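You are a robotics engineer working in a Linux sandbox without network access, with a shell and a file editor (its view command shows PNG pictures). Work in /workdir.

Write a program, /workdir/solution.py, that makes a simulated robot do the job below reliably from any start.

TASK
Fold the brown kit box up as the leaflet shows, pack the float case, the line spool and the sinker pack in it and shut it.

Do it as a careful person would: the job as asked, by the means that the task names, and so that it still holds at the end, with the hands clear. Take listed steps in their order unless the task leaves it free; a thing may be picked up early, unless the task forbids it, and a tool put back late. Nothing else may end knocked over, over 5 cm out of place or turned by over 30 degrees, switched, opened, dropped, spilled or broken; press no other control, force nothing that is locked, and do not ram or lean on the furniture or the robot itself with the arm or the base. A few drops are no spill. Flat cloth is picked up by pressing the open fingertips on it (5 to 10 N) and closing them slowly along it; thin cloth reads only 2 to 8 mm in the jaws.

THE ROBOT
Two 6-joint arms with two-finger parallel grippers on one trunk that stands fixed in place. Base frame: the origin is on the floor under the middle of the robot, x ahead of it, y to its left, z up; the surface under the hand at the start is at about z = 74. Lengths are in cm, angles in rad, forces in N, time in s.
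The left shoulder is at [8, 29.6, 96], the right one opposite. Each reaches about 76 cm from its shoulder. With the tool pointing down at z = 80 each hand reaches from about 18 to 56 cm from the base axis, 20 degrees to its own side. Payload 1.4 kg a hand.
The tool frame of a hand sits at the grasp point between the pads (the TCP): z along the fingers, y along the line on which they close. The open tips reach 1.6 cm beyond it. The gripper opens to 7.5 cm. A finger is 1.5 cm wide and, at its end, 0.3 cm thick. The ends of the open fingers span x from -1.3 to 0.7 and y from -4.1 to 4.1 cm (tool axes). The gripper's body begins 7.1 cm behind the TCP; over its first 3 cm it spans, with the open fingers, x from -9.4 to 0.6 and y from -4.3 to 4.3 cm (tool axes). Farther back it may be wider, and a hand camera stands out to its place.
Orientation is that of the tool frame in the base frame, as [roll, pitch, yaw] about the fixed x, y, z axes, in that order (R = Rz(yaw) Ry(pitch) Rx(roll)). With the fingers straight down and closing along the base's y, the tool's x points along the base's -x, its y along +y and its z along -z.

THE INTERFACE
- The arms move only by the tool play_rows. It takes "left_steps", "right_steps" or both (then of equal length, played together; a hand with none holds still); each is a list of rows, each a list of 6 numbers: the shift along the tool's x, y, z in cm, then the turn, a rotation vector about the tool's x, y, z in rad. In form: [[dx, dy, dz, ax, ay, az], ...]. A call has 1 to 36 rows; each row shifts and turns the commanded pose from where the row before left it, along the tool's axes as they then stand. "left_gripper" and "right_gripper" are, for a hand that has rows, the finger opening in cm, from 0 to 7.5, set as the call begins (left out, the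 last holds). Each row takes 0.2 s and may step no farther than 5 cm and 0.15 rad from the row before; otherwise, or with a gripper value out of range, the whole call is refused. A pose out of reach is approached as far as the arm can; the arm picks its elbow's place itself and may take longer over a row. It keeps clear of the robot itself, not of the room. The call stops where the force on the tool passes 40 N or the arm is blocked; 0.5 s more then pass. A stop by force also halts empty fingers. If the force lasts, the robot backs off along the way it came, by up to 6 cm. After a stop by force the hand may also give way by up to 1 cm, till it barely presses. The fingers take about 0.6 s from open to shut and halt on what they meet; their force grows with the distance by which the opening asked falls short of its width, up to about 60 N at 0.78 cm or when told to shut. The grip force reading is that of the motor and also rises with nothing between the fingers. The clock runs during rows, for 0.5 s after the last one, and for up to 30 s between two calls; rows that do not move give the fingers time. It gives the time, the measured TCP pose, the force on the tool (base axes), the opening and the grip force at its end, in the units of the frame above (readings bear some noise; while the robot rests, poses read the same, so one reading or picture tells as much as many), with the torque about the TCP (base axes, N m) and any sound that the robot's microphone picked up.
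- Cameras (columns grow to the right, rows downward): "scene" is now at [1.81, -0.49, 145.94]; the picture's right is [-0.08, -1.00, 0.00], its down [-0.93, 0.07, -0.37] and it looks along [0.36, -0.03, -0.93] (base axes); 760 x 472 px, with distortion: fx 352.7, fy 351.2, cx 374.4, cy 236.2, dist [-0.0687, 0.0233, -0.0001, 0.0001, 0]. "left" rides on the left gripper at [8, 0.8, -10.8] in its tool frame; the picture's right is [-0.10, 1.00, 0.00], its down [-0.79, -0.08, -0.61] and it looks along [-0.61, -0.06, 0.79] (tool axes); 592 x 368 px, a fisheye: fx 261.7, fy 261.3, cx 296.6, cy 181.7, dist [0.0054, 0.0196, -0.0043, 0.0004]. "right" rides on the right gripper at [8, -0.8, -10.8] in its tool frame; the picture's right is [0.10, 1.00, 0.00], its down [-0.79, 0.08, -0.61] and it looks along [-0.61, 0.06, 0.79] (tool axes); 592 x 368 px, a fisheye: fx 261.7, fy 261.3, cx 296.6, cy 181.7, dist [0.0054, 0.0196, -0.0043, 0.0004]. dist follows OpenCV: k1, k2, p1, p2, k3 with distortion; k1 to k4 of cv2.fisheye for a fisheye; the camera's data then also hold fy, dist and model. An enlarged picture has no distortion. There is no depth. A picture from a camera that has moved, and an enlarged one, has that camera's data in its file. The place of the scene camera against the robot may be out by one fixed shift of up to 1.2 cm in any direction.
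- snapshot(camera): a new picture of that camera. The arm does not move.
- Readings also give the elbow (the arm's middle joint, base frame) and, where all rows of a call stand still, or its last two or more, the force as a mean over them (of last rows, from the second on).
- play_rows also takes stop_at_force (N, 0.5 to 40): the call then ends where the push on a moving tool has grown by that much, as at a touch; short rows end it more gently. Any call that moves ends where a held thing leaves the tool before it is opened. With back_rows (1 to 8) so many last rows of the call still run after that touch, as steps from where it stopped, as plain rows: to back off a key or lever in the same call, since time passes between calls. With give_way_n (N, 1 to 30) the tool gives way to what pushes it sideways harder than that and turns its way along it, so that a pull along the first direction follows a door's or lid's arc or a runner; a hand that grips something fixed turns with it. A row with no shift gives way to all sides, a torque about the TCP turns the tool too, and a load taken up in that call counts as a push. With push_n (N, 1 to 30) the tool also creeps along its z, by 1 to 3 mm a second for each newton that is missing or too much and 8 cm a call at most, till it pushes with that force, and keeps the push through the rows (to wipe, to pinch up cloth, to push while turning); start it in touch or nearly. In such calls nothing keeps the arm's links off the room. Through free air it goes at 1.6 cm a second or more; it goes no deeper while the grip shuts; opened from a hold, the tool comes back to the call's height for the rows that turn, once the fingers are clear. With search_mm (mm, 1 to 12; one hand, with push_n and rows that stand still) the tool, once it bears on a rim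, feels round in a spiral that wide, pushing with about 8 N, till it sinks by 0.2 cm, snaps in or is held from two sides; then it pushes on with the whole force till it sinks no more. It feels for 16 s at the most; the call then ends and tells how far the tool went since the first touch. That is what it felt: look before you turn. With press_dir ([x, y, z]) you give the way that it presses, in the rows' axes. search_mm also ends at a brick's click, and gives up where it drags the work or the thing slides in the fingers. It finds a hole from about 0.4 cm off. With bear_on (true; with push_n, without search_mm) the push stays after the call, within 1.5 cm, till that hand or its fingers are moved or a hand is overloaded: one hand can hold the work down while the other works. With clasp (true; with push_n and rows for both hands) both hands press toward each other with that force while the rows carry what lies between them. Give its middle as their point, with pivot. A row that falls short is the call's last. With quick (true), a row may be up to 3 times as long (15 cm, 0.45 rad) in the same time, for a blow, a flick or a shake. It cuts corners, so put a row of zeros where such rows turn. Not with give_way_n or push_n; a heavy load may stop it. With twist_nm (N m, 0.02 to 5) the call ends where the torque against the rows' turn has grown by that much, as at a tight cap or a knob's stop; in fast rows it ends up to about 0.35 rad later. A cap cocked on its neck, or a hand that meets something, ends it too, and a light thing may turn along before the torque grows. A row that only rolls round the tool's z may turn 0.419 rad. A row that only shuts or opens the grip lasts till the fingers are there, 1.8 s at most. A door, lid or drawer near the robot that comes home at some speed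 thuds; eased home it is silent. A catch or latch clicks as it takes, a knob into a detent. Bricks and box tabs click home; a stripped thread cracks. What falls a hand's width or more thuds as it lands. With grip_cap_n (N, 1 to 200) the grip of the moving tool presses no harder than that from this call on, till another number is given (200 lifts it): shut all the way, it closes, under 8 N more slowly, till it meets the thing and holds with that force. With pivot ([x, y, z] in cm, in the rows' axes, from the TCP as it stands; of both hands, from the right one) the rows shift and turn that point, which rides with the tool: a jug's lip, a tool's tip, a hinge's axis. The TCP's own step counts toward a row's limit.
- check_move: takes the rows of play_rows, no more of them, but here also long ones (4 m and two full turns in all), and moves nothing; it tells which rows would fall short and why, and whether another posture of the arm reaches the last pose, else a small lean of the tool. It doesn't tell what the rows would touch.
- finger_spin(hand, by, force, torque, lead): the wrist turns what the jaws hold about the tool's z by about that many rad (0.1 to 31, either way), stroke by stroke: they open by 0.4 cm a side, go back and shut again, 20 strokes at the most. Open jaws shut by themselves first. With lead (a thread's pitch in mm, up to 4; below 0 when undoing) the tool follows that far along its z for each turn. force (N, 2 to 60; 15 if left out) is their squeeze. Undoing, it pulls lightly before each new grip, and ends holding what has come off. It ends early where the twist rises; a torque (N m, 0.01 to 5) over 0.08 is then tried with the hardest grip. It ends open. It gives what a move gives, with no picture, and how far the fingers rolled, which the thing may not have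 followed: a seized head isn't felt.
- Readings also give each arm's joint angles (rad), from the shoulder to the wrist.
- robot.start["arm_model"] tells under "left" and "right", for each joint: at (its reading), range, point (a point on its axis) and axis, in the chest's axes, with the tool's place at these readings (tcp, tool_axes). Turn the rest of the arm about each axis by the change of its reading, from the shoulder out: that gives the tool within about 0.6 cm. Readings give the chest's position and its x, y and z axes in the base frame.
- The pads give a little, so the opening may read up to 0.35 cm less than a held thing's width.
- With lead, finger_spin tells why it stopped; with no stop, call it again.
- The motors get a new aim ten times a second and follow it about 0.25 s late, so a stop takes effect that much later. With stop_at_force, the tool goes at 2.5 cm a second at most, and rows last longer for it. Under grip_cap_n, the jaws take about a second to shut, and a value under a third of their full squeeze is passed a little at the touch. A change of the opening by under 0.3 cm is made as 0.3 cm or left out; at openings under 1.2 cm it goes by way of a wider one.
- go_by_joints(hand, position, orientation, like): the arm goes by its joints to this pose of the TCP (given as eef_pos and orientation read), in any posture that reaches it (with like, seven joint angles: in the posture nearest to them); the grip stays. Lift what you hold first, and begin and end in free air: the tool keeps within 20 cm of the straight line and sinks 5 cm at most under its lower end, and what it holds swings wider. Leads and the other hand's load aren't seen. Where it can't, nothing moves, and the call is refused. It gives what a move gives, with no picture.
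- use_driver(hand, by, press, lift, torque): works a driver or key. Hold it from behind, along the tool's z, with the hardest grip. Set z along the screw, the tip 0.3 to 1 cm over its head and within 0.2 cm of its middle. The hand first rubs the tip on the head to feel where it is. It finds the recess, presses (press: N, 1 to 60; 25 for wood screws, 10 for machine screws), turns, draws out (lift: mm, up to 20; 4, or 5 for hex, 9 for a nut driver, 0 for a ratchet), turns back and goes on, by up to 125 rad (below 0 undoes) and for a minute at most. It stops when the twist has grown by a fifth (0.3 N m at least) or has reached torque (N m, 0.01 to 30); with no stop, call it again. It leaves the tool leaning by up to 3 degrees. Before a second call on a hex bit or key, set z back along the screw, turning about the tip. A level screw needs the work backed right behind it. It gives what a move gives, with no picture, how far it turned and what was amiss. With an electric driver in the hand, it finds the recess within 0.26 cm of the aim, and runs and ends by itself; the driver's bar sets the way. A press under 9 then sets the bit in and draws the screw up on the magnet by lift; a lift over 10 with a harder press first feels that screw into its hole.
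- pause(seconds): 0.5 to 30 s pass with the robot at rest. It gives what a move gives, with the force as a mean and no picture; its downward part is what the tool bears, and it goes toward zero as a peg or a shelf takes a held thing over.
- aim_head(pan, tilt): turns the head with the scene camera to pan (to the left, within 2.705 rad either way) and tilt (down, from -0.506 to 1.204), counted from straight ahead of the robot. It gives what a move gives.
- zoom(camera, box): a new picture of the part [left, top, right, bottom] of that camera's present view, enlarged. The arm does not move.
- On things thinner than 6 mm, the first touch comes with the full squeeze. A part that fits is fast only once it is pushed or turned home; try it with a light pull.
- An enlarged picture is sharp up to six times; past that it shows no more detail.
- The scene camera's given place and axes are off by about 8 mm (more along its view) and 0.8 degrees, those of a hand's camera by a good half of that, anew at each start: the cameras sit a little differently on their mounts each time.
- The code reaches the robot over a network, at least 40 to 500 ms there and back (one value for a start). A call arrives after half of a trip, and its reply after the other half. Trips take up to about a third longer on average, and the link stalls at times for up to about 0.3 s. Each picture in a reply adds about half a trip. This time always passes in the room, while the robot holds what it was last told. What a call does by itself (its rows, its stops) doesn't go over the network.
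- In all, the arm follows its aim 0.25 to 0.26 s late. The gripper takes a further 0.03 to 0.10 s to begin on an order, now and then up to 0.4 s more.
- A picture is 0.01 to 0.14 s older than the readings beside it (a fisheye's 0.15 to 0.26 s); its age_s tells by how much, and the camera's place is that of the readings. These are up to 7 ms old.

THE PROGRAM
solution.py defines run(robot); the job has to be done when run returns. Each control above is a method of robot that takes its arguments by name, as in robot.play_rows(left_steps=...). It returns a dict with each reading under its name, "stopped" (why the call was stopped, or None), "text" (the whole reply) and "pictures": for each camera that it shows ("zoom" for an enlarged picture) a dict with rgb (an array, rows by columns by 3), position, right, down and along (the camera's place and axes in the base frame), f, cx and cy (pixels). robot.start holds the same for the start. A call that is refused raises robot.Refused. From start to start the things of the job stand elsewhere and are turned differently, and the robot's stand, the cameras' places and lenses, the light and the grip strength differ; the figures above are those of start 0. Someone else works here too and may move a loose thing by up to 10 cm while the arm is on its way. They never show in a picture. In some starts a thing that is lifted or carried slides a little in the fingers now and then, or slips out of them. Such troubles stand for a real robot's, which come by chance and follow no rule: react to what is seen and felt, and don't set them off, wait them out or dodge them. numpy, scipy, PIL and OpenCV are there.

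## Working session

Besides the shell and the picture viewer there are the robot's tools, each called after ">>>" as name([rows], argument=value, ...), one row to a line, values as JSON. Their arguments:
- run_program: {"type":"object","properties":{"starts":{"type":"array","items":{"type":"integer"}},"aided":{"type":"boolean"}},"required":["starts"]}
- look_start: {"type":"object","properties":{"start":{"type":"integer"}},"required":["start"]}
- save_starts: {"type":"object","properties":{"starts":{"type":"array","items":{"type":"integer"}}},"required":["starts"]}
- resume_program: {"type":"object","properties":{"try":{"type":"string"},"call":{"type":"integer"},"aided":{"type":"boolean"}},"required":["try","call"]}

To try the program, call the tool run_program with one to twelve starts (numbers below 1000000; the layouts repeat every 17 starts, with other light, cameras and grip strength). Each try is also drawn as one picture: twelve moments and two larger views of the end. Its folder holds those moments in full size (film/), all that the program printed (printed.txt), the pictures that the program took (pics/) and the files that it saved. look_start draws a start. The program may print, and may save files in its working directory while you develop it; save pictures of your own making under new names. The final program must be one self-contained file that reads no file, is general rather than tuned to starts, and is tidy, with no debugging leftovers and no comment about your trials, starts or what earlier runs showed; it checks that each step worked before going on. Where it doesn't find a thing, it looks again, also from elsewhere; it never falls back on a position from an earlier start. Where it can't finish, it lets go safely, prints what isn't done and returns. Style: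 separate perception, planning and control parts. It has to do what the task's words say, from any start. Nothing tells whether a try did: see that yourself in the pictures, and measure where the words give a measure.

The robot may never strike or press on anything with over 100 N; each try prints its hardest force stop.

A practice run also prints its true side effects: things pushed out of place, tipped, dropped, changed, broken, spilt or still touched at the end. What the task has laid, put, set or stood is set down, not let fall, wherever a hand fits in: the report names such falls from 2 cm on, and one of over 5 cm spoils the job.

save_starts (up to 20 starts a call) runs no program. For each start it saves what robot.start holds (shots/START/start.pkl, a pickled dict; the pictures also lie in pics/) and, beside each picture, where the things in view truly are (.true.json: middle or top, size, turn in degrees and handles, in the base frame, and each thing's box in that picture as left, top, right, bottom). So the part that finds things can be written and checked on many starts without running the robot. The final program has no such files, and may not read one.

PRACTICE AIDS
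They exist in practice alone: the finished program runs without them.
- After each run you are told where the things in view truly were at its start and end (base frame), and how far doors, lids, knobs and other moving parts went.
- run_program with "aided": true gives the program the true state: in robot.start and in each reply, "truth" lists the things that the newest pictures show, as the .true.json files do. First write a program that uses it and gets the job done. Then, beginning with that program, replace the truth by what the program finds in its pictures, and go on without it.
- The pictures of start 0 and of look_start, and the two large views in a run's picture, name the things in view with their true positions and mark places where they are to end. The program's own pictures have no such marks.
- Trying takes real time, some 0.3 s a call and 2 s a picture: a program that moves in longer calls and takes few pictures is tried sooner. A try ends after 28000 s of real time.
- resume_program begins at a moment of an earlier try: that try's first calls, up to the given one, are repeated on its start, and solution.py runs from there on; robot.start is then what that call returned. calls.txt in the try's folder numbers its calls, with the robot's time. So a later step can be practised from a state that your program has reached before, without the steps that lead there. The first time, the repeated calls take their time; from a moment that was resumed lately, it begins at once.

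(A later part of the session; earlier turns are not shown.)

```bash
cd /workdir; sed -n 1,420p src/e_plan.py
```

```text
# ======================================================================================
# Planning: reach and clearance
# ======================================================================================

PLATE_X, PLATE_Z = 16.8, 87.5      # front edge and middle height of the plate that carries the arms
FINGER = np.array([(0, 0.2, 1.2), (0.2, 0.4, -0.6), (-2.3, 0.2, -0.6), (0.2, 0.8, -2.4), (-2, 0.7, -2.4), (-4.1, 0.2, -2.4),
                   (0.2, 1.4, -4.8), (-3, 1.4, -4.8), (-6.5, 0.2, -4.8)])
HAND = np.array([(x, y, z, 1.0) for x in (-8.4, -5.7, -3.1, -0.4) for y in (-3.3, 0, 3.3) for z in (-8.1, -10.5)]
                + [(8, 0, -10.8, 2.0), (5.5, 0, -12.5, 1.3), (2.5, 0, -12.5, 1.3), (-4.4, 0, -13, 3.5), (-4.4, 0, -16.6, 4.3)])
PARKED = {hand: (vec(24, 42 * s, 100), frame(-UP, vec(-1, 0, 0))) for hand, s in zip(HANDS, (1, -1))}
NO_LOAD = np.zeros((0, 3))
NO_BOX = Box((0, 0, 0), np.eye(3))                 # stands in for the box till it is found
IMPOSSIBLE = 9.0
LEAST_LIFT = 8                                     # the lid's angle from which a finger gets under the flap
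CARRIED = {"back": 0, "lid": 20, "flap": 32}       # the lid's posture while the flap serves as a handle
LOWERED = {"back": 0, "lid": 4, "flap": 44}
FRONT_HELD = {"front": 8, "top": 14, "inner": 14}  # the front's postures while a hand pinches the inner wall
FRONT_UP = {"front": 91, "top": 8, "inner": 8}
FRONT_LET_GO = {"front": 55, "top": 7, "inner": 7}
FRONT_DONE = {"front": 90, "top": 80, "inner": 100, "side+": 89, "side-": 89, "front ear+": 90, "front ear-": 90}
BACK_UP = {"back": 92, "lid": 0, "flap": -10}      # the lid's postures while the back wall and the flap are folded
BACK_LET_GO = {"back": 45, "lid": 12, "flap": 0}
BACK_REST = {"back": 35, "lid": 16, "flap": 0}
FLAP_OVER = {"back": 28, "lid": 4, "flap": 128}
PITCH = 10
UPRIGHT = 92                                       # a side wall that is held so stops the front wall
SIDE = {1: "side+", -1: "side-"}


def overfold(panel):
    """How far a hand turns a panel for it to spring back to about a right angle."""
    return {"side": 144, "front ear": 144, "back ear": 156, "wing": 155}[panel[:-1]]


class Stance:
    """An arm with its tool at a pose, as a set of balls: the fingers, what they carry, the hand, the arm."""

    def __init__(self, kinematics, pose, opening, touching, load):
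        self.kinematics, self.pose, self.opening, self.touching, self.load = kinematics, pose, opening, touching, load
        self.joints, self.room = kinematics.solve(pose)
        self.slack = 1.0 if touching else 0.0      # fingers at work may come this much nearer to the other panels

    def balls(self):
        shoulder, elbow, wrist = self.kinematics.chain(self.joints)[1][1:4]
        finger = FINGER + (0, self.opening / 2, 0)
        on_tool = np.vstack([finger, finger * (1, -1, 1), self.load, HAND[:, :3]])
        centres = np.vstack([self.pose[0] + on_tool @ self.pose[1].T,
                             np.linspace(wrist, elbow, 6), np.linspace(elbow, shoulder, 5)[1:4]])
        return centres, np.r_[[0.4] * (2 * len(FINGER) + len(self.load)), HAND[:, 3], 4.8, 3.8, 3.8, 4.0, 5.0, 5.8, 4.5, 4.2, 4.2]

    def from_plate(self):
        """The gaps between the plate that carries the arms and the balls up to the wrist."""
        centres, radii = (part[:-7] for part in self.balls)
        ahead = centres[:, 0] - PLATE_X - max(0, self.kinematics.drift[0])
        return np.hypot(np.maximum(ahead, 0), np.maximum(abs(centres[:, 2] - PLATE_Z) - 1.5, 0)) - 1.2 - radii


class Room:
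    """The table, what lies on it, and the arms above it."""

    def __init__(self, kinematics, table):
        self.kinematics, self.table, self.items = kinematics, table, {}
        self.loads = dict.fromkeys(HANDS, NO_LOAD)
        self.whim, self.dice = 0.0, np.random.default_rng(0)      # how much chance has to say in the choice of places

    def stance(self, hand, pose, opening=0.3, *touching):
        return Stance(self.kinematics[hand], pose, opening, touching, self.loads[hand])

    def holding(self, grip, box):
        also = {"front": ("top", "inner", "front ear+", "front ear-"), "wing": ("flap",)}.get(grip.panel.rstrip("+-"), ())
        return self.stance(grip.hand, grip.pose(box), 0.3, grip.panel, *also)

    def reaching(self, grip, box, steep, back=0.0):
        return self.stance(grip.hand, backed(grip.steep(box, steep), back), grip.opening(steep), grip.panel)

    def within_reach(self, hand, pose):
        stance = self.stance(hand, pose)
        return stance.room > 0.03 and stance.from_plate().min() > 0

    def crowding(self, box):
        """How near the box comes to the items, the leaflet and the table's edge: 0 is clear, 1 is in touch."""
        gap = min((box.distance(item.outline()).min() for item in self.items.values()), default=9)
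        corners = np.vstack(box.solids())
        plate = np.maximum(corners[:, 0] - PLATE_X, PLATE_Z - 2 - corners[:, 2]).min()
        return max(0.0, 1 - min(gap, plate, self.table.clearance(corners).min()) / 3, 1 - (box.origin[0] - self.table.edge - 3) / 5)

    def strain(self, box, stance, beside=None):
        """How tight a stance is: 0 is easy, 1 is at a limit or in touch with something."""
        worst = 1 - stance.room / 0.2
        if worst >= 1:
            return worst
        centres, radii = stance.balls
        near, fingers = centres[:-7], 2 * len(FINGER)
        height, free = near[:, 2] - TABLE_Z, fingers if stance.touching else 0
        gaps = self.table.clearance(near)
        gaps[free:] = np.minimum(gaps, height)[free:]
        for item in self.items.values():
            if item.name not in stance.touching:
                gaps = np.minimum(gaps, item.distance(near))
        gaps = np.minimum(gaps, np.r_[box.distance(near[:fingers], stance.touching) + stance.slack, box.distance(near[fingers:])])
        worst = max(worst, 1 - min((gaps - radii[:-7]).min(), stance.from_plate().min()) / 2)
        if beside is not None:
            others, other_radii = beside.balls
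            apart = np.linalg.norm(centres[:, None] - others, axis=2) - radii[:, None] - other_radii
            worst = max(worst, 1 - (apart.min() - 1) / 4)
        return max(worst, 0.0)

    def worst(self, moments):
        """The cost of the tightest of several (box, stance[, the other arm's stance]) moments."""
        worst = 0.0
        for moment in moments:
            worst = max(worst, self.strain(*moment))
            if worst > 0.85:
                return IMPOSSIBLE
        return worst + 2 * worst ** 3


def sweep(kinematics, a, b, step=3.5):
    """Poses from `a` (left out) to `b` along which the joints turn evenly."""
    qa, qb = kinematics.solve(a)[0], kinematics.solve(b)[0]
    n = max(1, int(np.ceil(max(abs(qb - qa).max() / 0.11, np.linalg.norm(b[0] - a[0]) / step))))
    return [kinematics.pose(qa + (qb - qa) * i / n) for i in range(1, n)] + [b]


def route(room, box, hand, a, b, opening, beside):
    """Poses that take a hand from `a` to `b` through free air."""
    kinematics, rng = room.kinematics[hand], np.random.default_rng(0)

    def strain(pose):
        stance = room.stance(hand, pose, opening)
        stance.room *= 2.5
        return room.strain(box, stance, beside)

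    def exits(end):
        """Short straight moves away from an end of the route that are no tighter than the end."""
        limit, found = max(0.5, strain(end) + 0.1), [[]]
        for way in (UP, -end[1][:, 2]):
            line = list(itertools.takewhile(lambda pose: strain(pose) < limit,
                                            (shifted(end, way * 3 * i) for i in range(1, 8))))
            found += [line[:n] for n in (1, 2, 4, 7) if n <= len(line)]
        return found

    def tightness(i, j):
        poses = sweep(kinematics, stops[i], stops[j])[:-1]
        strains = list(itertools.takewhile(lambda value: value < 0.8, (strain(poses[k]) for k in rng.permutation(len(poses)))))
        return max(strains, default=0) if len(strains) == len(poses) else 1

    outs, backs = exits(a), exits(b)
    stops = [([a] + out)[-1] for out in outs] + [([b] + back)[-1] for back in backs]
    ends = np.array([kinematics.solve(pose)[0] for pose in (a, b)])
    detours = [shifted(pose, height * UP) for pose in stops for height in (8, 16)] + [PARKED[hand]]
    detours += [kinematics.pose(rng.dirichlet((1, 1)) @ ends + rng.normal(0, 0.45, 6)) for _ in range(100)]
    stops += [pose for pose in detours if strain(pose) < 0.25][:50]
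    joints, points = np.array([kinematics.solve(pose)[0] for pose in stops]), np.array([pose[0] for pose in stops])
    source, sink = len(stops), len(stops) + 1
    rows = np.full((sink + 1, sink + 1), np.inf)
    rows[:source, :source] = 6 + np.maximum(abs(joints[:, None] - joints).max(2) / 0.11, np.linalg.norm(points[:, None] - points, axis=2) / 3.5)
    rows[source, :len(outs)] = [1 + len(out) for out in outs]
    rows[len(outs):len(outs) + len(backs), sink] = [1 + len(back) for back in backs]
    checked = set()
    for _ in range(600):
        before, way = dijkstra(rows, indices=source, return_predecessors=True)[1], [sink]
        if before[sink] < 0:
            break
        while before[way[0]] != source:
            way.insert(0, before[way[0]])
        legs = list(zip(way, way[1:-1]))
        if checked.issuperset(legs):
            out, back = outs[way[0]], backs[way[-2] - len(outs)]
            return out + [pose for i, j in legs for pose in sweep(kinematics, stops[i], stops[j])] + back[-2::-1] + [b] * bool(back)
        for leg in set(legs) - checked:
            checked.add(leg)
            tight = tightness(*leg)
            rows[leg] += np.inf if tight >= 0.8 else 150 * max(0, tight - 0.35)
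    raise Trouble(f"no free way for the {hand} hand")


def cheapest(options, rate, what=None):
    """The (cost, option) of least total, from (cost, option) pairs and a rating that adds to the cost."""
    best = (IMPOSSIBLE, None)
    for cost, option in sorted(options, key=lambda pair: pair[0]):
        if cost >= best[0]:
            break
        best = min(best, (cost + rate(option), option), key=lambda pair: pair[0])
    if what and best[1] is None:
        raise NoWay(f"no way to {what}")
    return best


# ======================================================================================
# Planning: grips on the box
# ======================================================================================

class Grip:
    """Jaws on the two faces of a panel.  They come over the free edge at `edge` (flat blank's u, v),
    which faces `outward`, lean by `lean` along that edge, and reach `depth` into the panel."""

    EDGES = {"side": (13.77, 0, 1, 0), "front ear": (13.6, -11.3, 1, 0), "back ear": (13.6, 11.3, 1, 0),
             "wing": (10.7, 27.05, 0, 1), "flap": (0, 33.0, 0, 1), "inner": (0, -18.93, 0, -1), "front": (0, -13.25, 0, -1)}

    def __init__(self, hand, panel, along, lean, facing, depth=2.3):
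        self.hand, self.panel, self.along, self.lean, self.facing, self.depth = hand, panel, along, lean, facing, depth
        u, v, *outward = vec(*self.EDGES[panel.rstrip("+-")]) * np.tile((-1 if panel[-1] == "-" else 1, 1), 2)
        self.outward = vec(*outward, 0)
        self.sideways = cross(self.outward, UP)
        self.edge = vec(u, v, CARD / 2 + 0.34 * (panel == "front")) + along * self.sideways
        self.R = frame(-self.outward * cosd(lean) - self.sideways * sind(lean), self.sideways * facing)

    def __repr__(self):
        return f"{self.hand} {self.panel} along {self.along} lean {self.lean} facing {self.facing}"

    def pose(self, box):
        shift, R = box.place(self.panel)
        return tool_at(shift + R @ (self.edge - self.depth * self.outward), R @ self.R)

    def settle(self, box, pose):
        """Note where on the panel the jaws have really closed."""
        shift, R = box.place(self.panel)
        tip, fingers = R.T @ (pose[0] + 1.6 * pose[1][:, 2] - shift), R.T @ pose[1][:, 2]
        self.edge = vec(*tip[:2], self.edge[2]) + self.depth * self.outward
        self.R = rot(UP * np.arctan2(cross(self.R[:, 2], fingers)[2], self.R[:, 2] @ fingers)) @ self.R

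    @staticmethod
    def opening(steep):
        return 7.5 if steep > 10 else 4.0

    def steep(self, box, by):
        """The pose with the open jaws round the edge, the hand standing `by` degrees steeper than the panel."""
        if self.sideways @ PANELS[self.panel][2]:
            return self.pose(box.folded({self.panel: box.angles[self.panel] + by}))
        shift, R = box.place(self.panel)
        Q = R @ turn(cross(self.outward, UP), by)
        return tool_at(shift + R @ self.edge + Q @ (UP * by / 35 - self.depth * self.outward), Q @ self.R)


def orientations(leans=(-40, -20, 0, 20, 40), rolls=range(0, 360, 45)):
    """(cost, rotation) pairs of a hand that points more or less down."""
    for ahead, left, roll in itertools.product(leans, leans, rolls):
        down = -vec(np.tan(np.radians(ahead)), np.tan(np.radians(left)), 1)
        yield np.hypot(ahead, left) / 80, frame(down, vec(cosd(roll), sind(roll), 0))


class Press:
    """Shut fingertips that pin the box to the table, at the spot (u, v)."""

    def __init__(self, hand, R, spot):
        self.hand, self.R, self.spot = hand, R, spot
        self.on_tool = vec(0.05 - 0.5 * np.clip(R[2, 0] * 12, -1, 1), -0.3 * np.clip(R[2, 1] * 12, -1, 1), 1.6)

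    def __repr__(self):
        return f"{self.hand} press {self.R[:, 2].round(2)} at {self.spot}"

    @classmethod
    def options(cls, hand, spots):
        return [(cost + abs(spot[0]) / 20, cls(hand, R, spot)) for cost, R in orientations() for spot in spots]

    def pose(self, box, height=CARD):
        return tool_at(box.point(*self.spot, height), self.R, self.on_tool)

    def stance(self, room, box, height=CARD):
        stance = room.stance(self.hand, self.pose(box, height), 0, "base", *(("front", "top", "inner") * (self.spot[1] < -8)))
        stance.slack = 0.0
        return stance


class Fork:
    """A hand on the box's middle line whose jaws close along v; it leans by `lean` toward +u."""

    def __init__(self, hand, lean, facing):
        self.hand, self.lean, self.facing = hand, lean, facing

    def __repr__(self):
        return f"{self.hand} fork lean {self.lean} facing {self.facing}"

    @classmethod
    def options(cls, hand, box):
        """The hand's camera is on the robot's side."""
        return [(abs(lean) / 50, cls(hand, lean, -np.sign(box.R[0, 0]))) for lean in range(-40, 41, 10)]

    def on_tool(self, toward_lid):
        """The lower corner of a fingertip that stands so far from the middle of the jaws."""
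        return vec(0.05 + 0.5 * np.clip(self.lean * self.facing / 4, -1, 1), -self.facing * toward_lid, 1.6)

    def pose(self, box, point, tilt, toward_lid):
        """The pose with that fingertip at `point`, the hand tilted toward the front by `tilt`."""
        across = box.way(1, 0, 0)
        R = turn(across, tilt) @ frame(box.way(-sind(self.lean), 0, -cosd(self.lean)), across * self.facing)
        return tool_at(point, R, self.on_tool(toward_lid))


class Push:
    """Shut fingertips on the table that push the flat blank by a cut edge."""

    MIDDLE, RADIUS = vec(0, 6.3, 0), 16        # of the blank's friction on the table
    EDGES = ([(s * u, v, -90 * s) for s in (1, -1) for u, v in ((13.6, -10), (13.77, -2), (13.77, 6), (12.55, 23))]
             + [(u, v, facing) for u in (-5, 0, 5) for v, facing in ((33, 0), (-19.1, 180))])       # u, v, and where it faces, from v

    def __init__(self, edge, fork, tilt):
        self.edge, self.fork, self.tilt, self.on_tool = edge, fork, tilt, fork.on_tool(-0.3)

    @classmethod
    def options(cls, edge):
        return [(abs(lean) / 100 + tilt / 100, cls(edge, Fork(hand, lean, facing), tilt))
                for hand in HANDS for lean in (-30, -15, 0, 15, 30) for facing in (1, -1) for tilt in (5, 25)]

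    @classmethod
    def effect(cls, box, edge, length):
        """Where the blank comes to lie when an edge is pushed by this much."""
        inward = turn(UP, edge[2]) @ vec(0, -1, 0)
        spin = cross(vec(*edge[:2], 0) - cls.MIDDLE, inward)[2] / cls.RADIUS
        travel = length / (1 + spin ** 2)
        half = rot(UP * spin * travel / cls.RADIUS / 2)
        return box.moved(half @ box.way(*inward) * travel, half @ half, box.point(*cls.MIDDLE))

    def pose(self, box, off=0.0, height=0.0):
        facing = box.moved(R=turn(UP, self.edge[2]))
        return self.fork.pose(facing, box.point(*self.edge[:2], height) + facing.way(0, off, 0), self.tilt, -0.3)

    def moments(self, room, box, place):
        for state, off, height in ((box, 1.5, 0), (place, 0, 0), (box, 1.5, 4), (place, 1, 4)):
            yield state, room.stance(self.fork.hand, self.pose(state, off, height), 0, *CREASES)


class LidLift:
    """Raises the lid of the flat blank by friction, with the outer finger's pad against the flap's cut edge."""

    OPENING, TOP, LET_GO = 3.0, 44, 18

    def __init__(self, fork):
        self.fork, self.on_tool = fork, fork.on_tool(self.OPENING / 2)

    @staticmethod
    def bent(box, angle):
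        return box.folded({"back": 5 * sind(3 * angle), "lid": angle, "flap": 0.1 * angle})

    def pose(self, box, angle, beyond=0.0, height=0.0):
        point = self.bent(box, angle).on_panel("flap", 0, 33.0 + beyond, 0)
        return self.fork.pose(box, point + height * UP, 0.8 * angle - 7, self.OPENING / 2)

    def moments(self, room, box):
        for angle, height in ((self.TOP, 0), (0, 5), (0, 0), (self.TOP / 2, 0)):
            yield self.bent(box, angle), room.stance(self.fork.hand, self.pose(box, angle, height=height), self.OPENING, "flap"), None


class RollOver:
    """Rolls the inner wall over with one finger, while the other finger comes to back the front wall.

    The finger slides down toward the wall's top on the way, so that the top's crease gives before that of the inner wall."""

    OPENING = 4.2
    TILT, GAP = 50, 2.75       # the hand's tilt and opening when a pad presses on the wall's top
    STAGES = {"front": (90, 90, 90, 90), "top": (5, 30, 55, 92), "inner": (5, 15, 20, 31)}

    def __init__(self, fork, side):
        self.fork, self.u, self.on_tool = fork, 2.0 * side, fork.on_tool(self.OPENING / 2 + 0.2)

    @classmethod
    def bent(cls, box, stage):
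        """From the box as it stands (0), by the upright front wall (1), to the inner wall that slopes inward (4)."""
        return box.folded({name: np.interp(stage, range(5), (box.angles[name], *angles)) for name, angles in cls.STAGES.items()})

    def pose(self, box, stage, off=0.0):
        point = self.bent(box, stage).on_panel("inner", self.u, np.interp(stage, (2, 3), (-17.0, -15.3)), -off)
        return self.fork.pose(box, point, np.interp(stage, (1, 4), (45, 30)), self.OPENING / 2 + 0.2)

    def force(self, box, stage):
        normal = self.bent(box, stage).place("inner")[1][:, 2]
        return np.interp(stage, range(5), (0.5, 4, 8.5, 14, 15)) * normal + box.way(0, np.interp(stage, (2, 3, 4), (0, 2, 5)), 0)

    def astride(self, box, tilt, height, opening):
        return self.fork.pose(box, box.point(self.u, -8.3, height), tilt, -opening / 2)

    def moments(self, room, box, beside=None):
        hand, walls = self.fork.hand, ("inner", "top", "front")
        yield self.bent(box, 4), room.stance(hand, self.astride(box, 0, 2.3, 3.5), 3.5, *walls), beside
        yield box.folded(FRONT_DONE), room.stance(hand, self.astride(box, self.TILT, 2.6, self.GAP), self.GAP, *walls), beside
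        for stage, off in ((0, 3), (1, 0), (4, 0)):
            yield self.bent(box, stage), room.stance(hand, self.pose(box, stage, off), self.OPENING, *walls), beside


class Shutting:
    """One hand's open jaws sweep the lid over and end astride its hinge, where they back the box.
    The other hand's shut fingertips first back the front wall, and then tuck the flap in."""

    TILT, SPREAD, RAISED = 65, 29, 64      # the hand's greatest tilt; the lid's angles with the jaws spread, and for tucking
    TUCKED = {"back": 90, "lid": 76, "flap": 108}

    def __init__(self, pusher, tucker):
        self.pusher, self.tucker = pusher, tucker
        self.on_pusher, self.on_tucker = pusher.on_tool(-3.9), tucker.on_tool(0.3)

    @classmethod
    def raising(cls, fork, box, off=0.0, opening=0.0):
        """The lower fingertip stands `off` behind the top of the upright back wall."""
        return fork.pose(box, box.point(0, 8.3 + off, 4.2), -cls.TILT, opening / 2)

    @staticmethod
    def pushing(fork, box, lid):
        """The lower fingertip stands on the upright back wall, and the upper one on the lid."""
        tilt = max(35, np.degrees(np.arccos(0.876 * sind(lid))))
        point = box.folded({"back": 90, "lid": lid}).on_panel("lid", 0, 13.26 + 7.65 * cosd(tilt) / sind(lid), 0)
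        return fork.pose(box, point, -tilt, -3.9)

    @staticmethod
    def overhang(box):
        """How far behind the back wall's place the jaws are clear of the leaning lid."""
        return box.local(box.on_panel("lid", 0, 28.55))[1] - 8.3 - np.interp(box.angles["back"] + box.angles["lid"], (35, 60), (3, 6))

    @staticmethod
    def backing(fork, box, off=0.0):
        return fork.pose(box, box.point(0, -8.35 - off, 4.2), 45, 0.3)

    @staticmethod
    def tucking(fork, box, off=0.0):
        return fork.pose(box, box.on_panel("flap", 0, 31.4, -off), 45, 0.3)

    @staticmethod
    def pressing(fork, box, height):
```

```bash
cd /workdir; cat src/j_steps.py src/k_run.py
```

```text
# ======================================================================================
# Control: the steps of the job
# ======================================================================================

class Job(Seeing):

    def locked(self):
        """Whether both tabs of the inner wall have been heard to click."""
        return self.arms.clicks >= 2

    def recover(self, trouble):
        """Let go, find the things again, and put them elsewhere if the hands did not get at them."""
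        self.let_go()
        if self.box is not NO_BOX:
            self.look_anew()
            self.watch_items()
        if isinstance(trouble, NoWay):
            if self.locked():
                self.leave_box()
            else:
                self.clear_space()
                if self.box.angles["front ear-"] > 60:
                    self.set_down()

    # ---- handles

    def raise_lid(self):
        """Hold the base down and lift the lid by the flap's cut edge, till it stays clear of the table."""
        for _ in range(8):
            push = plan_push(self.room, self.box)
            if not push:
                break
            self.push_blank(*push)
        press, lift = plan_lid_lift(self.room, self.box)
        arms, hand = self.arms, lift.fork.hand
        self.hold_down(press)
        self.approach(hand, lambda box: lift.pose(box, 0, 1, 4), lift.OPENING)
        box = self.box

        def lifting(angle, along, across, beyond=0.0):
            force = lift.bent(box, angle).place("lid")[1] @ vec(0, -along, across)
            return arms.pushing(hand, lift.pose(box, angle, beyond), force, lift.on_tool)

        for down in (6, 9, 12):
            arms.follow(hand, [lift.pose(box, 0, 1, height) for height in (4, 2.5, 1.2, 0.5)] + [lifting(0, 0, -down, 1)] * 2)
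            arms.go(hand, lifting(0, down / 3, -down, -0.4), rows=5)
            arms.go(hand, lifting(0, 9, 1 - down), rows=5)
            if box.local(arms.tip(hand, lift.on_tool))[1] > 31:
                break
            arms.go(hand, shifted(arms.pose(hand), 4 * UP))
        else:
            raise Trouble("the fingertip does not catch the flap's edge")
        arms.go(hand, lifting(0, 8, 0), rows=2)
        arms.follow(hand, [lifting(angle, 7, min(1.5, angle / 7)) for angle in (0.5, 1, 2, 3, *np.linspace(5, lift.TOP, 20))])
        arms.follow(hand, [lifting(angle, 3.5, 0) for angle in np.linspace(lift.TOP, lift.LET_GO + 2, 8)]
                    + [lift.pose(box, lift.LET_GO, 1.5), lift.pose(box, lift.LET_GO, 1.5, 4)])
        self.box = box.folded({"lid": 13})
        self.let_up()
        self.look(hand)
        if self.box.angles["back"] + self.box.angles["lid"] < LEAST_LIFT:
            raise Trouble("the lid has not come up")

    def hold_flap(self):
        """The flap is the box's handle till the ears are in."""
        hand = lid_hand(self.box)
        if hand not in self.grips:
            if self.box.angles["back"] + self.box.angles["lid"] < LEAST_LIFT:
                self.raise_lid()
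            self.take(*plan_handle(self.room, self.box))
        return self.grips[hand]

    def hold_front(self):
        """The double front wall is the box's handle from then on."""
        hand = other(lid_hand(self.box))
        if hand not in self.grips:
            self.take(plan_front_handle(self.room, self.box), 0)
        return self.grips[hand]

    # ---- folding

    def fold_side_wall(self, side):
        handle, panel = self.hold_flap(), SIDE[side]
        place, grip, steep, up, down = plan_side_wall(self.room, self.box.folded(CARRIED), handle, side)
        self.bring(place)
        self.bring(place.rolled(side, up))
        self.take(grip, steep)
        self.crease(place.rolled(side, (up + down) / 2).folded({panel: 85}), place.rolled(side, down).folded({panel: overfold(panel)}))
        self.release(grip.hand)
        self.bring(place.folded({panel: 83}))
        self.check_fold(panel, 70)

    def roll_in(self, grip, steep):
        """Fold an ear or a wing by rolling the hand that pinches it."""
        self.take(grip, steep)
        box, over = self.box, overfold(grip.panel)
        self.crease(box.folded({grip.panel: 0.6 * over - 2}), box.folded({grip.panel: over}))

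    def fold_front_ear(self, ear):
        place, grip, steep = plan_rolling_in(self.room, self.box.folded(LOWERED), self.hold_flap(), ear)
        self.bring(place)
        self.roll_in(grip, steep)
        self.release(grip.hand)

    def set_down(self):
        handle = self.hold_flap()
        place = plan_rest_place(self.room, self.box.folded(LOWERED), handle)
        self.bring(place)
        self.carry(place.folded({"lid": 8, "flap": 32}))
        self.release(handle.hand)
        self.box = self.box.folded({"lid": 12, "flap": 20})
        self.look(handle.hand)

    def fold_back_ear(self, ear):
        """The hand keeps hold of the ear."""
        hand = lid_hand(self.box)
        if hand in self.grips:
            self.release(hand)
        press, ways = plan_back_ears(self.room, self.box, self.press)
        if not self.press:
            self.hold_down(press)
        self.roll_in(*ways[ear])

    def raise_front(self):
        """One hand tips the box by a back ear, so that the other gets hold of the front's free edge and folds it up."""
        hand = lid_hand(self.box)
        if hand not in self.grips:
            self.take(*plan_ear_handle(self.room, self.box))
        if self.press:
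            self.let_up()
        clamp, grip, _ = plan_front(self.room, self.box)
        flat = self.box
        self.travel(grip.hand, backed(grip.steep(flat.pitched(PITCH), 20), 6), grip.opening(20))
        self.carry(flat.pitched(PITCH))
        self.take(grip, 20)
        self.carry(flat.folded(FRONT_HELD))
        self.release(hand)
        self.clamp(clamp)
        self.crease(self.box.folded(FRONT_LET_GO), self.box.folded(FRONT_UP))
        self.release(grip.hand)
        self.box = self.box.folded({"front": 51, "top": 2, "inner": 2})
        self.check_fold("front", 35)

    def roll_over(self):
        """Roll the wall top and the inner wall over the ears, and end with the jaws astride the double wall."""
        clamp, _, way = plan_front(self.room, self.box, self.press)
        arms, hand, fork = self.arms, way.fork.hand, way.fork
        if not self.press:
            self.clamp(clamp)
        self.approach(hand, lambda box: way.pose(box, 0, 3), way.OPENING)
        box = self.box
        self.box = box.folded({"front": 53, "top": 53, "inner": 41})
        arms.follow(hand, [way.pose(box, 0, off) for off in (3, 2, 1)]
                    + [arms.pushing(hand, way.pose(box, stage), way.force(box, stage), way.on_tool) for stage in np.linspace(0, 4, 33)])
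        arms.wait(3)
        for tilt, height, opening in ((30, 3.6, 4.2), (20, 3.0, 3.8), (10, 2.3, 3.4), (0, 1.2, 3.2)):
            arms.go(hand, arms.pushing(hand, way.astride(box, tilt, height, opening), box.way(0, 2, -7)), rows=3, grip=opening)
        self.seat_tabs(way)
        self.box = box.folded(FRONT_DONE)
        handle = Grip(hand, "front", 0, -fork.lean, -fork.facing, 3.0)
        arms.hold_still(hand, 1, grip=2.9, grip_cap_n=200)
        arms.go(hand, handle.pose(self.box), rows=3)
        arms.hold_still(hand, 1, grip=0)
        self.grips[hand] = handle
        self.let_up()

    def seat_tabs(self, way):
        """Squeeze the inner wall up to the front wall, so that its tabs come over their slots, and press it down till they click."""
        arms, hand, box = self.arms, way.fork.hand, self.box

        def press(pose, *forces):
            for force in forces:
                if not self.locked():
                    arms.go(hand, arms.pushing(hand, pose, -force * UP), rows=3)
            arms.go(hand, arms.pose(hand), rows=2)

        for _ in range(16):
            arms.go(hand, way.astride(box, 0, 1.4, 1.0), rows=3, grip=2.2, grip_cap_n=200)
            arms.hold_still(hand, 1, grip=0)
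            if arms.opening(hand) < 1.1 and not self.locked():
                arms.hold_still(hand, 1, grip=0, grip_cap_n=10)
                press(shifted(arms.pose(hand), -0.3 * UP), 10, 15)
                if not self.locked():
                    arms.follow(hand, [way.astride(box, tilt, 3.2, way.GAP) for tilt in (0, way.TILT)], way.GAP, grip_cap_n=200)
                    press(way.astride(box, way.TILT, 2.6, way.GAP), 12, 20, 27)
            if self.locked():
                return
        raise Trouble("the tabs have not clicked")

    def fold_by_flap(self, over, let_go, rest, pull=0):
        place, grip, steep = plan_flap_grip(self.room, self.box, self.hold_front(), (over, let_go))
        self.bring(place)
        self.take(grip, steep)
        self.crease(self.box.folded(let_go), self.box.folded(over), pull)
        self.release(grip.hand)
        self.box = self.box.folded(rest)
        self.look(grip.hand, back=12, lid=12)

    def raise_back_wall(self):
        self.fold_by_flap(BACK_UP, BACK_LET_GO, BACK_REST, pull=9)
        if self.box.angles["back"] < 12:
            raise Trouble("the back wall has not come up")

    def fold_wing(self, wing):
        place, grip, steep = plan_rolling_in(self.room, self.box, self.hold_front(), wing)
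        self.bring(place)
        self.roll_in(grip, steep)
        self.release(grip.hand)
        self.check_fold(wing, 80)

    def fold_flap(self):
        lid = {name: self.box.angles[name] for name in ("back", "lid")}
        self.fold_by_flap(FLAP_OVER, {**lid, "flap": 72}, {**lid, "flap": 66})
        self.check_fold("flap", 45)

    def leave_box(self):
        handle = self.hold_front()
        self.bring(plan_last_place(self.room, self.box, handle))
        self.release(handle.hand, 3.0)
        self.look(handle.hand)

    # ---- packing

    def reach_for(self, name, lay):
        """Bring a hand over an item and make sure that it still lies there; returns the Pick and the turn at its goal."""
        room, unseen = self.room, None
        if name not in room.items:
            self.locate(name)
        for _ in range(5):
            item = room.items[name]
            pick, turned = plan_item(room, self.box, item, lay)
            self.park(other(pick.hand))
            self.travel(pick.hand, pick.pose(item, 7), 7.5)
            if not self.look_at_item(name, pick.hand) and not (unseen and unseen.matches(item)):
                unseen = item
                self.park(pick.hand)
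                self.locate(name)
            elif room.items[name].matches(item):
                return pick, turned
        raise Trouble(f"the {name} does not stay in its place")

    def move_item(self, name, lay):
        """Pick an item up and set it down at its goal, which `lay(box, turned)` gives."""
        pick, turned = self.reach_for(name, lay)
        arms, room, hand, item = self.arms, self.room, pick.hand, self.room.items[name]
        arms.follow(hand, [pick.pose(item, height) for height in (7, 5, 3, 1.5, 0.6, 0, 0)])
        arms.hold_still(hand, 1, grip=0, grip_cap_n=25)
        self.check_item(hand, item)
        self.cargo, room.loads[hand] = (pick, item), pick.load(room.items.pop(name))
        arms.follow(hand, [pick.pose(item, height) for height in (0.5, 1.5, 3, 4)])
        self.check_item(hand, item)
        high = 7 if self.inside(lay(self.box, turned)) else 4
        self.approach(hand, lambda box: pick.pose(lay(box, turned), high), None)
        self.check_item(hand, item)
        self.lay_item(pick, lay(self.box, turned), high)
        if not self.look_at_item(name, hand):
            self.park(hand)
            self.watch_items()

    def clear_space(self):
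        """Set aside the items that lie where the box is to be folded."""
        for name, spot in plan_clearing(self.room, self.box).items():
            self.move_item(name, lambda box, turned: Item(name, *spot, turned))

    def pack(self, name):
        room = self.room
        self.watch_items()
        if name not in room.items:
            self.locate(name)
        if not self.inside(room.items[name]):
            self.move_item(name, functools.partial(in_box, name, plan_slot(room, self.box, name, self.packed)))
        if not self.inside(room.items[name]):
            raise Trouble(f"the {name} is not in the box")
        item = room.items.pop(name)
        self.packed[name] = (*self.box.local(item.centre)[:2], item.yaw - self.box.yaw)

    # ---- shutting

    def shut(self):
        way = plan_shutting(self.room, self.box)
        self.approach(way.pusher.hand, lambda box: way.raising(way.pusher, box, way.overhang(box)), 0)
        self.approach(way.tucker.hand, lambda box: way.backing(way.tucker, box, 2.5), 0)
        self.sweep_lid(way)
        self.tuck_flap(way)
        self.press_lid(way)

    def pushing_lid(self, way, lid, backing=0.0):
        """The pusher's aim with the lid at this angle, while it backs the box with a force."""
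        force = 2.6 * self.box.folded({"back": 90, "lid": lid}).place("lid")[1][:, 2] + self.box.way(0, -backing, 0)
        return self.arms.pushing(way.pusher.hand, way.pushing(way.pusher, self.box, lid), force, way.on_pusher)

    def sweep_lid(self, way):
        """Push the back wall up against the other hand, spread the jaws onto the lid, and turn it down till the wings are in."""
        arms, box, pusher, tucker = self.arms, self.box, way.pusher, way.tucker

        def backing(force):
            return arms.pushing(tucker.hand, way.backing(tucker, box), box.way(0, force, 0), way.on_tucker)

        def raising(off, opening, force):
            return arms.pushing(pusher.hand, way.raising(pusher, box, off, opening), box.way(0, -force, 0), pusher.on_tool(opening / 2))

        arms.go(tucker.hand, backing(0), rows=4)
        arms.go(pusher.hand, raising(6, 0, 0), step=1.5)
        shares = np.r_[np.linspace(0, 1, 13), 1]
        arms.play({pusher.hand: [raising(6 - 6 * share, 0, 7 * share) for share in shares], tucker.hand: [backing(7 * share) for share in shares]})
        if box.local(arms.tip(pusher.hand))[1] - box.local(arms.tip(tucker.hand))[1] > 17.8:
            raise Trouble("the back wall does not come up")
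        for opening in (2.5, 5, 7.5):
            arms.go(pusher.hand, raising(0, opening, 7), grip=opening)
        arms.follow(pusher.hand, [self.pushing_lid(way, lid, 5.5) for lid in np.linspace(way.SPREAD, way.RAISED, 18)])
        arms.play({pusher.hand: [self.pushing_lid(way, way.RAISED, force) for force in (4, 2, 0, 0)],
                   tucker.hand: [backing(force) for force in (5, 3, 1, 0)]})
        self.box = box.folded({"back": 90, "lid": way.RAISED + 2})
        self.look(tucker.hand, back=1)
        if self.box.angles["lid"] < way.RAISED - 10:
            raise Trouble("the wings have not gone in")

    def tuck_flap(self, way):
        """Push the flap in past the front wall, and lower the lid till the flap is caught behind that wall."""
        arms, box, pusher, tucker = self.arms, self.box, way.pusher, way.tucker
        bent, tucked = box.folded({"flap": way.TUCKED["flap"]}), box.folded(way.TUCKED)

        def tucking(state, force):
            return arms.pushing(tucker.hand, way.tucking(tucker, state), force * state.place("flap")[1][:, 2], way.on_tucker)

        arms.follow(tucker.hand, [way.backing(tucker, box, 2.5), way.tucking(tucker, box, 2), way.tucking(tucker, box, 0.5)])
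        shares = np.linspace(0, 1, 9)[1:]
        arms.play({pusher.hand: [self.pushing_lid(way, way.RAISED, 3.5 * share) for share in shares],
                   tucker.hand: [tucking(box.toward(bent, share), 3.5 * share) for share in shares]})
        arms.play({pusher.hand: [self.pushing_lid(way, way.RAISED + (80 - way.RAISED) * share, 3.5) for share in shares],
                   tucker.hand: [tucking(bent.toward(tucked, share), 3.5) for share in shares]})
        arms.go(pusher.hand, self.pushing_lid(way, 85, 3.5), rows=3)
        arms.play({pusher.hand: [self.pushing_lid(way, 85, force) for force in (3, 2, 1, 0)],
                   tucker.hand: [tucking(tucked, force) for force in (2, 1, 0)] + [shifted(way.tucking(tucker, tucked, 2), UP)]})
        self.box = box.folded({"lid": 86, "flap": 90})

    def press_lid(self, way):
        arms, box, tucker = self.arms, self.box, way.tucker
        arms.follow(tucker.hand, [shifted(arms.aim[tucker.hand], 4 * UP), way.pressing(tucker, box, 4)])
        self.look(tucker.hand, back=1, flap=15)
        if self.box.angles["lid"] < 78:
            raise Trouble("the flap has not gone in")
        arms.go(tucker.hand, way.pressing(tucker, box, 0), rows=5)
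        arms.go(tucker.hand, arms.pushing(tucker.hand, way.pressing(tucker, box, 0), -7 * UP), rows=4)
        self.withdraw(way.pusher.hand, box.way(0, 3, 6))
        arms.wait(8)
        arms.follow(tucker.hand, [way.pressing(tucker, box, height) for height in (0, 1, 3, 6)])
        arms.wait(3)
        self.box = box.folded({"lid": 90})
        self.look(tucker.hand, back=3)
        if self.box.angles["back"] + self.box.angles["lid"] < 175:
            raise Trouble("the lid does not stay shut")

    def steps(self):
        """(what, how) pairs, in their order."""
        def each(words, method, *things):
            return [(words.format(thing), functools.partial(method, thing)) for thing in things]

        return [("find the things", self.survey),
                ("make room for folding", self.clear_space),
                *each("fold side wall {:+}", self.fold_side_wall, 1, -1),
                *each("fold {}", self.fold_front_ear, "front ear+", "front ear-"),
                ("set the box down", self.set_down),
                *each("fold {}", self.fold_back_ear, "back ear+", "back ear-"),
                ("fold the front wall", self.raise_front),
                ("lock the inner wall", self.roll_over),
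                ("fold the back wall", self.raise_back_wall),
                *each("fold {}", self.fold_wing, "wing+", "wing-"),
                ("fold the flap", self.fold_flap),
                ("put the box ready for packing", self.leave_box),
                *each("pack the {}", self.pack, *Item.SIZES),
                ("shut the lid", self.shut)]


def attempt(job, step, tries=4):
    """Do a step; after a failure let go of the box, find the things again and try it a little differently."""
    last = None
    for failures in range(tries):
        job.room.whim = 0.5 * failures
        try:
            if last:
                job.recover(last)
            return step()
        except (Trouble, job.arms.robot.Refused) as trouble:
            print(f"trouble: {trouble}")
            last = trouble
    raise Trouble("it failed too often")


def run(robot):
    job = Job(robot)
    steps = job.steps()
    try:
        while steps:
            attempt(job, steps[0][1])
            del steps[0]
    except Trouble:
        print("not done:", "; ".join(what for what, _ in steps))
    finally:
        job.let_go()
```

```bash
cd /workdir; sed -n 420,470p src/e_plan.py; grep -n "^def \|^class " src/e_plan.py | sed -n 12,80p | tr '\n' ';'; echo; cat dev/b.sh dev/brief.sh dev/tr.sh; awk '/== 19/{f=1} f' runs/064_start0/log.txt | head -30 | cut -c1-260
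```

```text
    def pressing(fork, box, height):
        return fork.pose(box, box.point(0, -5.8, 5.4 + height), 30, 0)

    @classmethod
    def pusher_moments(cls, room, box, fork):
        for lid in (cls.SPREAD, cls.RAISED, 88):
            yield (box.folded({"back": 90, "lid": lid}),
                   room.stance(fork.hand, cls.pushing(fork, box, lid), 7.5, "lid", "back", "back ear+", "back ear-"))
        yield box, room.stance(fork.hand, cls.raising(fork, box, cls.overhang(box)), 0, "lid")

    @classmethod
    def tucker_moments(cls, room, box, fork):
        raised, tucked = box.folded({"back": 90, "lid": cls.RAISED}), box.folded(cls.TUCKED)
        for state, pose in ((raised, cls.backing(fork, box, 2)), (raised, cls.tucking(fork, raised, 2)), (tucked, cls.tucking(fork, tucked))):
            yield state, room.stance(fork.hand, pose, 0, "flap", "front", "top", "inner", "front ear+", "front ear-", "lid")


class Pick:
    """Jaws astride an item, turned on it by `roll` and leaning about their own line by `lean`."""

    def __init__(self, hand, roll, lean):
        self.hand, self.roll, self.lean = hand, roll, lean
        self.R = turn(UP, roll) @ frame(vec(sind(lean), 0, -cosd(lean)), vec(-1, 0, 0))

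    def __repr__(self):
        return f"{self.hand} pick roll {self.roll} lean {self.lean}"

    @classmethod
    def options(cls, name):
        rolls = range(0, 360, 30 if name == "line spool" else 180)
        return [(abs(lean - 5) / 60, cls(hand, roll, lean)) for hand in HANDS for roll in rolls for lean in (-15, 0, 15, 30, 40)]

    def pose(self, item, height=0.0):
        low = 0.4 + 0.7 * abs(sind(self.lean)) - item.size[2] / 2
        return tool_at(item.centre + (low + height) * UP, item.R @ self.R)

    def load(self, item):
        p, R = self.pose(item)
        return (item.outline() - p) @ R

    def stance(self, room, item, height, opening):
        return room.stance(self.hand, self.pose(item, height), opening, item.name, "base")


# ======================================================================================
# Planning: the steps
# ======================================================================================

def places(room, box, near, shifts=(-9, -6, -3, 0, 3, 6, 9, 12, -12), turns=(0, -15, 15)):
    """(cost, box) pairs of free places on the table round the place `near`."""
    for dx, dy, turned in itertools.product(shifts, shifts, turns):
326:class LidLift:;347:class RollOver:;383:class Shutting:;437:class Pick:;468:def places(room, box, near, shifts=(-9, -6, -3, 0, 3, 6, 9, 12, -12), turns=(0, -15, 15)):;477:def middle(room, box):;482:def lid_hand(box):;486:def handle_options(hand, steeps=(25, 35)):;491:def rate_taking(room, box, grip, steep):;495:def plan_handle(room, box):;506:def plan_front_handle(room, box):;511:def plan_ear_handle(room, box):;516:def rate_press(room, box, hand, spots, moments, given=None):;526:def rate_lid_lift(room, box):;538:def plan_lid_lift(room, box):;542:def plan_push(room, box):;562:def plan_side_wall(room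, box, handle, side):;598:def ear_options(hand, ear):;606:def ear_moments(room, box, grip, steep, beside=None):;614:def plan_rolling_in(room, box, handle, ear):;631:def rate_back_ears(room, box, press=None):;645:def rate_front(room, box, clamp=None):;678:def feasible(rating, what):;684:def plan_back_ears(room, box, press):;688:def plan_front(room, box, clamp=None):;692:def plan_rest_place(room, box, handle):;705:def plan_flap_grip(room, box, handle, postures):;728:def rate_shutting(room, box):;734:def plan_shutting(room, box):;738:def in_box(name, slot, box, turned):;742:def rate_item(room, box, item, lay):;760:def plan_item(room, box, item, lay):;764:def plan_slot(room, box, name, packed):;776:def plan_clearing(room, box):;795:def plan_last_place(room, box, handle):;804:def plan_views(room, box, hand, count=7):;
#!/bin/bash
# b.sh [experiment|-] [run call]
cd /workdir
python3 - "$2" "$3" > tmp/state.py <<'P'
import sys,pickle,glob
if sys.argv[1]:
    d=glob.glob('runs/'+sys.argv[1]+'*')[0]; n=int(sys.argv[2])
    print('STATE =',repr((n,pickle.load(open(d+'/states.pkl','rb'))[n])))
else: print('STATE = None')
P
X="$1"; [ -z "$X" -o "$X" = "-" ] && X=/dev/null
cat src/[a-z]_*.py tmp/state.py dev/dbg.py "$X" > solution.py; python3 -c "import ast;ast.parse(open('solution.py').read())"
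#!/bin/bash
# brief.sh RUN : logs without the per-call lines
for d in /workdir/runs/$1*; do echo "--- $(basename $d)"; grep -v '^  #' $d/log.txt | grep -v '^  item.*True' | cut -c1-${2:-150}; done
#!/bin/bash
# tr.sh RUN : troubles, with the step they happened in
for d in /workdir/runs/$1*; do echo "--- $(basename $d)"; awk '/^== /{s=$0; shown=0; next} /^(trouble|not done|END|File|[A-Za-z]*Error)/ || (/^!!/ && !/held thing/) {if(!shown && !/^END/){print substr(s,1,60); shown=1}; print "   " substr($0,1,170)}' $d/log.txt; done
== 19 shut the lid #352 695s (38.8,3.0,180) F=90 T=79 I=100 B=31 L=18 fl=72 s+=91 w+=86 fe+=90 be+=91 s-=89 w-=88 fe-=90 be-=92 B[38.7 2.8]179
  #353 703s r30[-0.2 17.5 4.4] F[0 -0 0] w0.0/46 
 look #356 mis0 err [-0.1 -0.1 -0.0][0 0 0]  | prior [-0.1 -0.2 0.0][0 0 0] 
  #357 707s l12[-0.2 -11.2 4.0] F[-0 1 -0] w0.0/45 
 look #360 mis0 err [-0.1 -0.2 0.0][0 0 0]  | prior [-0.1 -0.1 0.0][0 0 0] 
  #361 710s l4[-0.2 -8.8 4.1] F[1 -0 -0] w0.0/44 
  #362 712s r3[-0.3 14.2 4.3] F[1 0 0] w0.0/46 
  #363 715s l14[-0.1 -8.3 4.4] F[-1 7 1] w0.0/44 r14[-0.2 8.1 5.2] F[-1 -8 -2] w0.0/46 B=91 B[38.7 2.7]180
  #364 717s r1[-0.1 7.6 5.7] F[1 -7 0] w2.5/1 L=33 be+=94 be-=94 B[38.7 2.9]180
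  #365 718s r1[0.0 7.0 6.6] F[0 -6 0] w5.0/1 I=100 L=30
  #366 720s r1[0.1 6.5 7.6] F[-0 -7 0] w7.5/1 L=28 B[38.7 2.9]179
  #367 724s r18[0.2 6.7 7.7] F[-2 -13 -7] w7.5/0 L=40 w+=84 be+=109 be-=109 B[39.2 3.6]181
  #368 726s l4[0.0 -8.4 3.7] F[-1 2 -0] w0.0/45 r4[0.2 6.8 7.6] F[1 -7 -10] w7.5/0  B[39.2 3.9]181
 look #371 mis0 err [-0.0 -0.1 -0.0][0 0 -0] be+-18 be--18 | prior [0.5 1.0 0.0][0 0 -2] L+26 be+
trouble: the wings have not gone in
  #372 728s l1[0.0 -8.4 3.7] F[0 2 0] w0.0/44 w+=82
  #373 730s l4[-0.2 -10.2 7.2] F[-1 -0 1] w0.0/45 be+=106 be-=106 B[39.0 4.6]182
  #374 730s r1[0.1 7.0 7.5] F[0 -3 -7] w7.5/0 
  #375 732s r3[0.8 9.9 8.9] F[2 1 1] w7.5/0 B=82 L=29 be+=92 be-=92 B[38.9 4.8]181
  #376 735s l11[14.2 -37.7 24.3] F[1 0 0] w0.0/44 
  #377 738s r13[15.8 46.5 24.1] F[0 -1 0] w7.5/0 B=46 L=20 B[39.0 4.8]181
 look #380 mis0 err [-0.1 -0.1 -0.0][-0 0 0] w++6 | prior [-0.2 0.8 0.0][0 0 -0] B+45 L+
  #382 744s r14[-0.1 12.1 4.2] F[-2 -0 -1] w0.0/46 B=47
 look #385 mis0 err [-0.0 -0.1 0.0][0 -0 -0] w++6 | prior [-0.1 -0.1 0.0][0 0 -0] w++6
  #386 747s r4[-0.1 16.4 8.3] F[-1 0 0] w0.0/46 
  #387 750s l12[-0.1 -11.3 4.1] F[-0 1 0] w0.0/45 
 look #390 mis0 err [-0.1 -0.2 0.0][0 0 -0]  | prior [0.0 -0.1 0.0][0 0 0] w++6
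  #391 753s l4[-0.2 -8.9 4.1] F[1 0 -0] w0.0/44 
  #392 754s r4[-0.2 14.1 4.2] F[0 0 -0] w0.0/46 
  #393 758s l14[-0.1 -8.3 4.6] F[-0 6 -0] w0.0/44 r14[-0.3 8.1 5.2] F[-0 -8 -2] w0.0/46 B=91 B[39.0 4.6]181
```

```bash
cd /workdir; grep -l "flap=87\|L=93" runs/*/log.txt runs/*/printed.txt 2>/dev/null | head; ls runs/064_start0 runs/064_start0/film; ls runs/064_start0/pics | tail -30
```

```text
runs/051_start3/log.txt
runs/064_start0:
cal.pkl
calls.txt
film
film.png
log.txt
looks.pkl
pics
printed.txt
solution.py
states.pkl

runs/064_start0/film:
00_0s.png
01_31s.png
02_63s.png
03_90s.png
04_139s.png
05_198s.png
06_247s.png
07_358s.png
08_495s.png
09_633s.png
10_703s.png
11_784s.png
427_zoom.json
427_zoom.png
428_left.json
428_left.png
429_right.json
429_right.png
432_zoom.json
432_zoom.png
433_left.json
433_left.png
434_right.json
434_right.png
443_zoom.json
443_zoom.png
444_left.json
444_left.png
445_right.json
445_right.png
453_zoom.json
453_zoom.png
454_left.json
454_left.png
455_right.json
455_right.png
456_zoom.json
456_zoom.png
457_left.json
457_left.png
458_right.json
458_right.png
```

```bash
cd /workdir; cut -c1-230 runs/051_start3/log.txt | head -40; ls runs/064_start0/pics | grep -E "^3(6|7)" | grep png
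```

```text
right fork lean 0 facing 1 left fork lean 0 facing 1
#236 500s l[0.2 -11.2 3.8] F[-0 -0 0] w0.0/39 F=90 T=79 I=100 B=22 L=18 fl=68 s+=89 w+=89 fe+=90 be+=91 s-=89 w-=86 fe-=90 be-=92 B[38.8 6.4]180
#237 508s r[0.8 22.0 4.0] F[1 0 1] w0.0/41 
#239 510s l[-0.1 -8.6 4.1] F[1 -0 0] w0.0/39 
#240 511s r[-0.2 14.4 4.1] F[1 -0 -1] w0.0/41 B=29 L=20
#241 512s l[-0.0 -8.5 4.3] F[0 2 -0] w0.0/39 r[-0.0 12.2 4.0] F[-1 -1 0] w0.0/40 B=45 B[38.8 6.3]180
#242 514s l[-0.0 -8.5 4.4] F[-0 4 1] w0.0/39 r[-0.1 10.0 4.8] F[-1 -4 -2] w0.0/40 F=90 B=70
#243 515s l[-0.0 -8.4 4.6] F[0 6 -1] w0.0/39 r[-0.0 8.2 4.0] F[-1 -8 -1] w0.0/40 B=90 B[38.8 6.1]180
#244 516s r[-0.1 7.9 5.3] F[0 -4 -1] w2.5/0 L=34 be+=93 be-=94 B[38.8 6.5]180
#245 517s r[-0.1 7.0 6.4] F[1 -6 1] w5.0/1 L=34 B[38.8 6.3]180
#246 518s r[-0.1 6.4 7.4] F[2 -6 0] w7.5/0 L=31 B[38.8 6.2]180
#247 519s r[-0.2 6.0 6.7] F[-0 -5 0] w7.5/0 L=42 B[38.7 6.2]180
#248 520s r[-0.2 5.6 6.5] F[0 -5 -2] w7.5/0 L=51
#249 522s r[-0.1 5.2 6.2] F[0 -6 -2] w7.5/0 L=59
#250 523s r[-0.1 5.0 5.9] F[-1 -5 -2] w7.5/0 L=65
#251 525s l[-0.2 -8.8 4.5] F[0 1 -0] w0.0/39 r[-0.1 5.2 5.6] F[-0 -0 -2] w7.5/0 F=90 L=67
#253 526s l[-0.0 -8.8 9.5] F[1 -0 -1] w0.0/39 
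#254 528s l[0.0 -7.4 9.4] F[-0 0 -0] w0.0/40 r[-0.1 5.1 5.6] F[-0 -0 0] w7.5/0 fl=70 B[38.7 6.3]180
#255 529s l[0.1 -6.7 9.2] F[0 3 -1] w0.0/39 r[-0.1 5.1 5.7] F[1 -3 -0] w7.5/0 fl=96 be+=92 be-=92
#256 530s l[0.0 -6.1 9.2] F[1 5 -2] w0.0/39 r[-0.0 5.1 5.8] F[-0 -4 -0] w7.5/0 L=68 fl=119
#257 532s l[-0.0 -6.1 8.1] F[-0 3 -1] w0.0/39 r[-0.0 4.9 5.7] F[2 -4 -3] w7.5/0 B=90 L=71 fl=121
#258 533s l[-0.1 -5.9 6.8] F[1 2 -1] w0.0/39 r[-0.1 4.9 5.4] F[1 -5 -4] w7.5/0 B=90 fl=126
#260 535s r[-0.0 5.0 5.3] F[0 -5 -7] w7.5/0 fl=131 B[38.8 6.6]180
#261 536s l[-0.0 -8.7 6.7] F[1 -0 -0] w0.0/39 r[0.1 5.7 3.8] F[-1 -0 -2] w7.5/0 B=87 L=88 fl=91 be+=89 w-=88 be-=89 B[38.7 6.5]180
#262 537s l[-0.1 -5.5 9.7] F[-0 -0 1] w0.0/39 
#263 539s l[-0.1 -5.6 5.8] F[0 -0 -1] w0.0/39 L=90 fl=90
#264 540s l[-0.0 -6.3 4.2] F[1 -1 -9] w0.0/39 B=91 L=92 fl=88 be+=94 be-=94
#265 542s r[0.6 9.2 8.5] F[0 -0 0] w7.5/0 
#267 552s l[-0.1 -5.4 11.6] F[1 1 0] w0.0/39 B=88 fl=87 be+=91 be-=91
== shut 269 552s F=90 T=79 I=100 B=88 L=93 fl=87 s+=89 w+=89 fe+=90 be+=91 s-=89 w-=88 fe-=90 be-=91 B[38.7 6.5]180
#270 558s l[14.7 -35.6 24.5] F[-0 0 -1] w0.0/39 
#271 562s r[14.7 48.5 24.4] F[1 0 -0] w7.5/0 
END 273 F=90 T=79 I=100 B=88 L=93 fl=87 s+=90 w+=89 fe+=90 be+=91 s-=90 w-=88 fe-=90 be-=91 B[38.7 6.5]180
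363_left.png
364_scene.png
365_zoom.png
367_left.png
374_zoom.png
375_left.png
376_right.png
```

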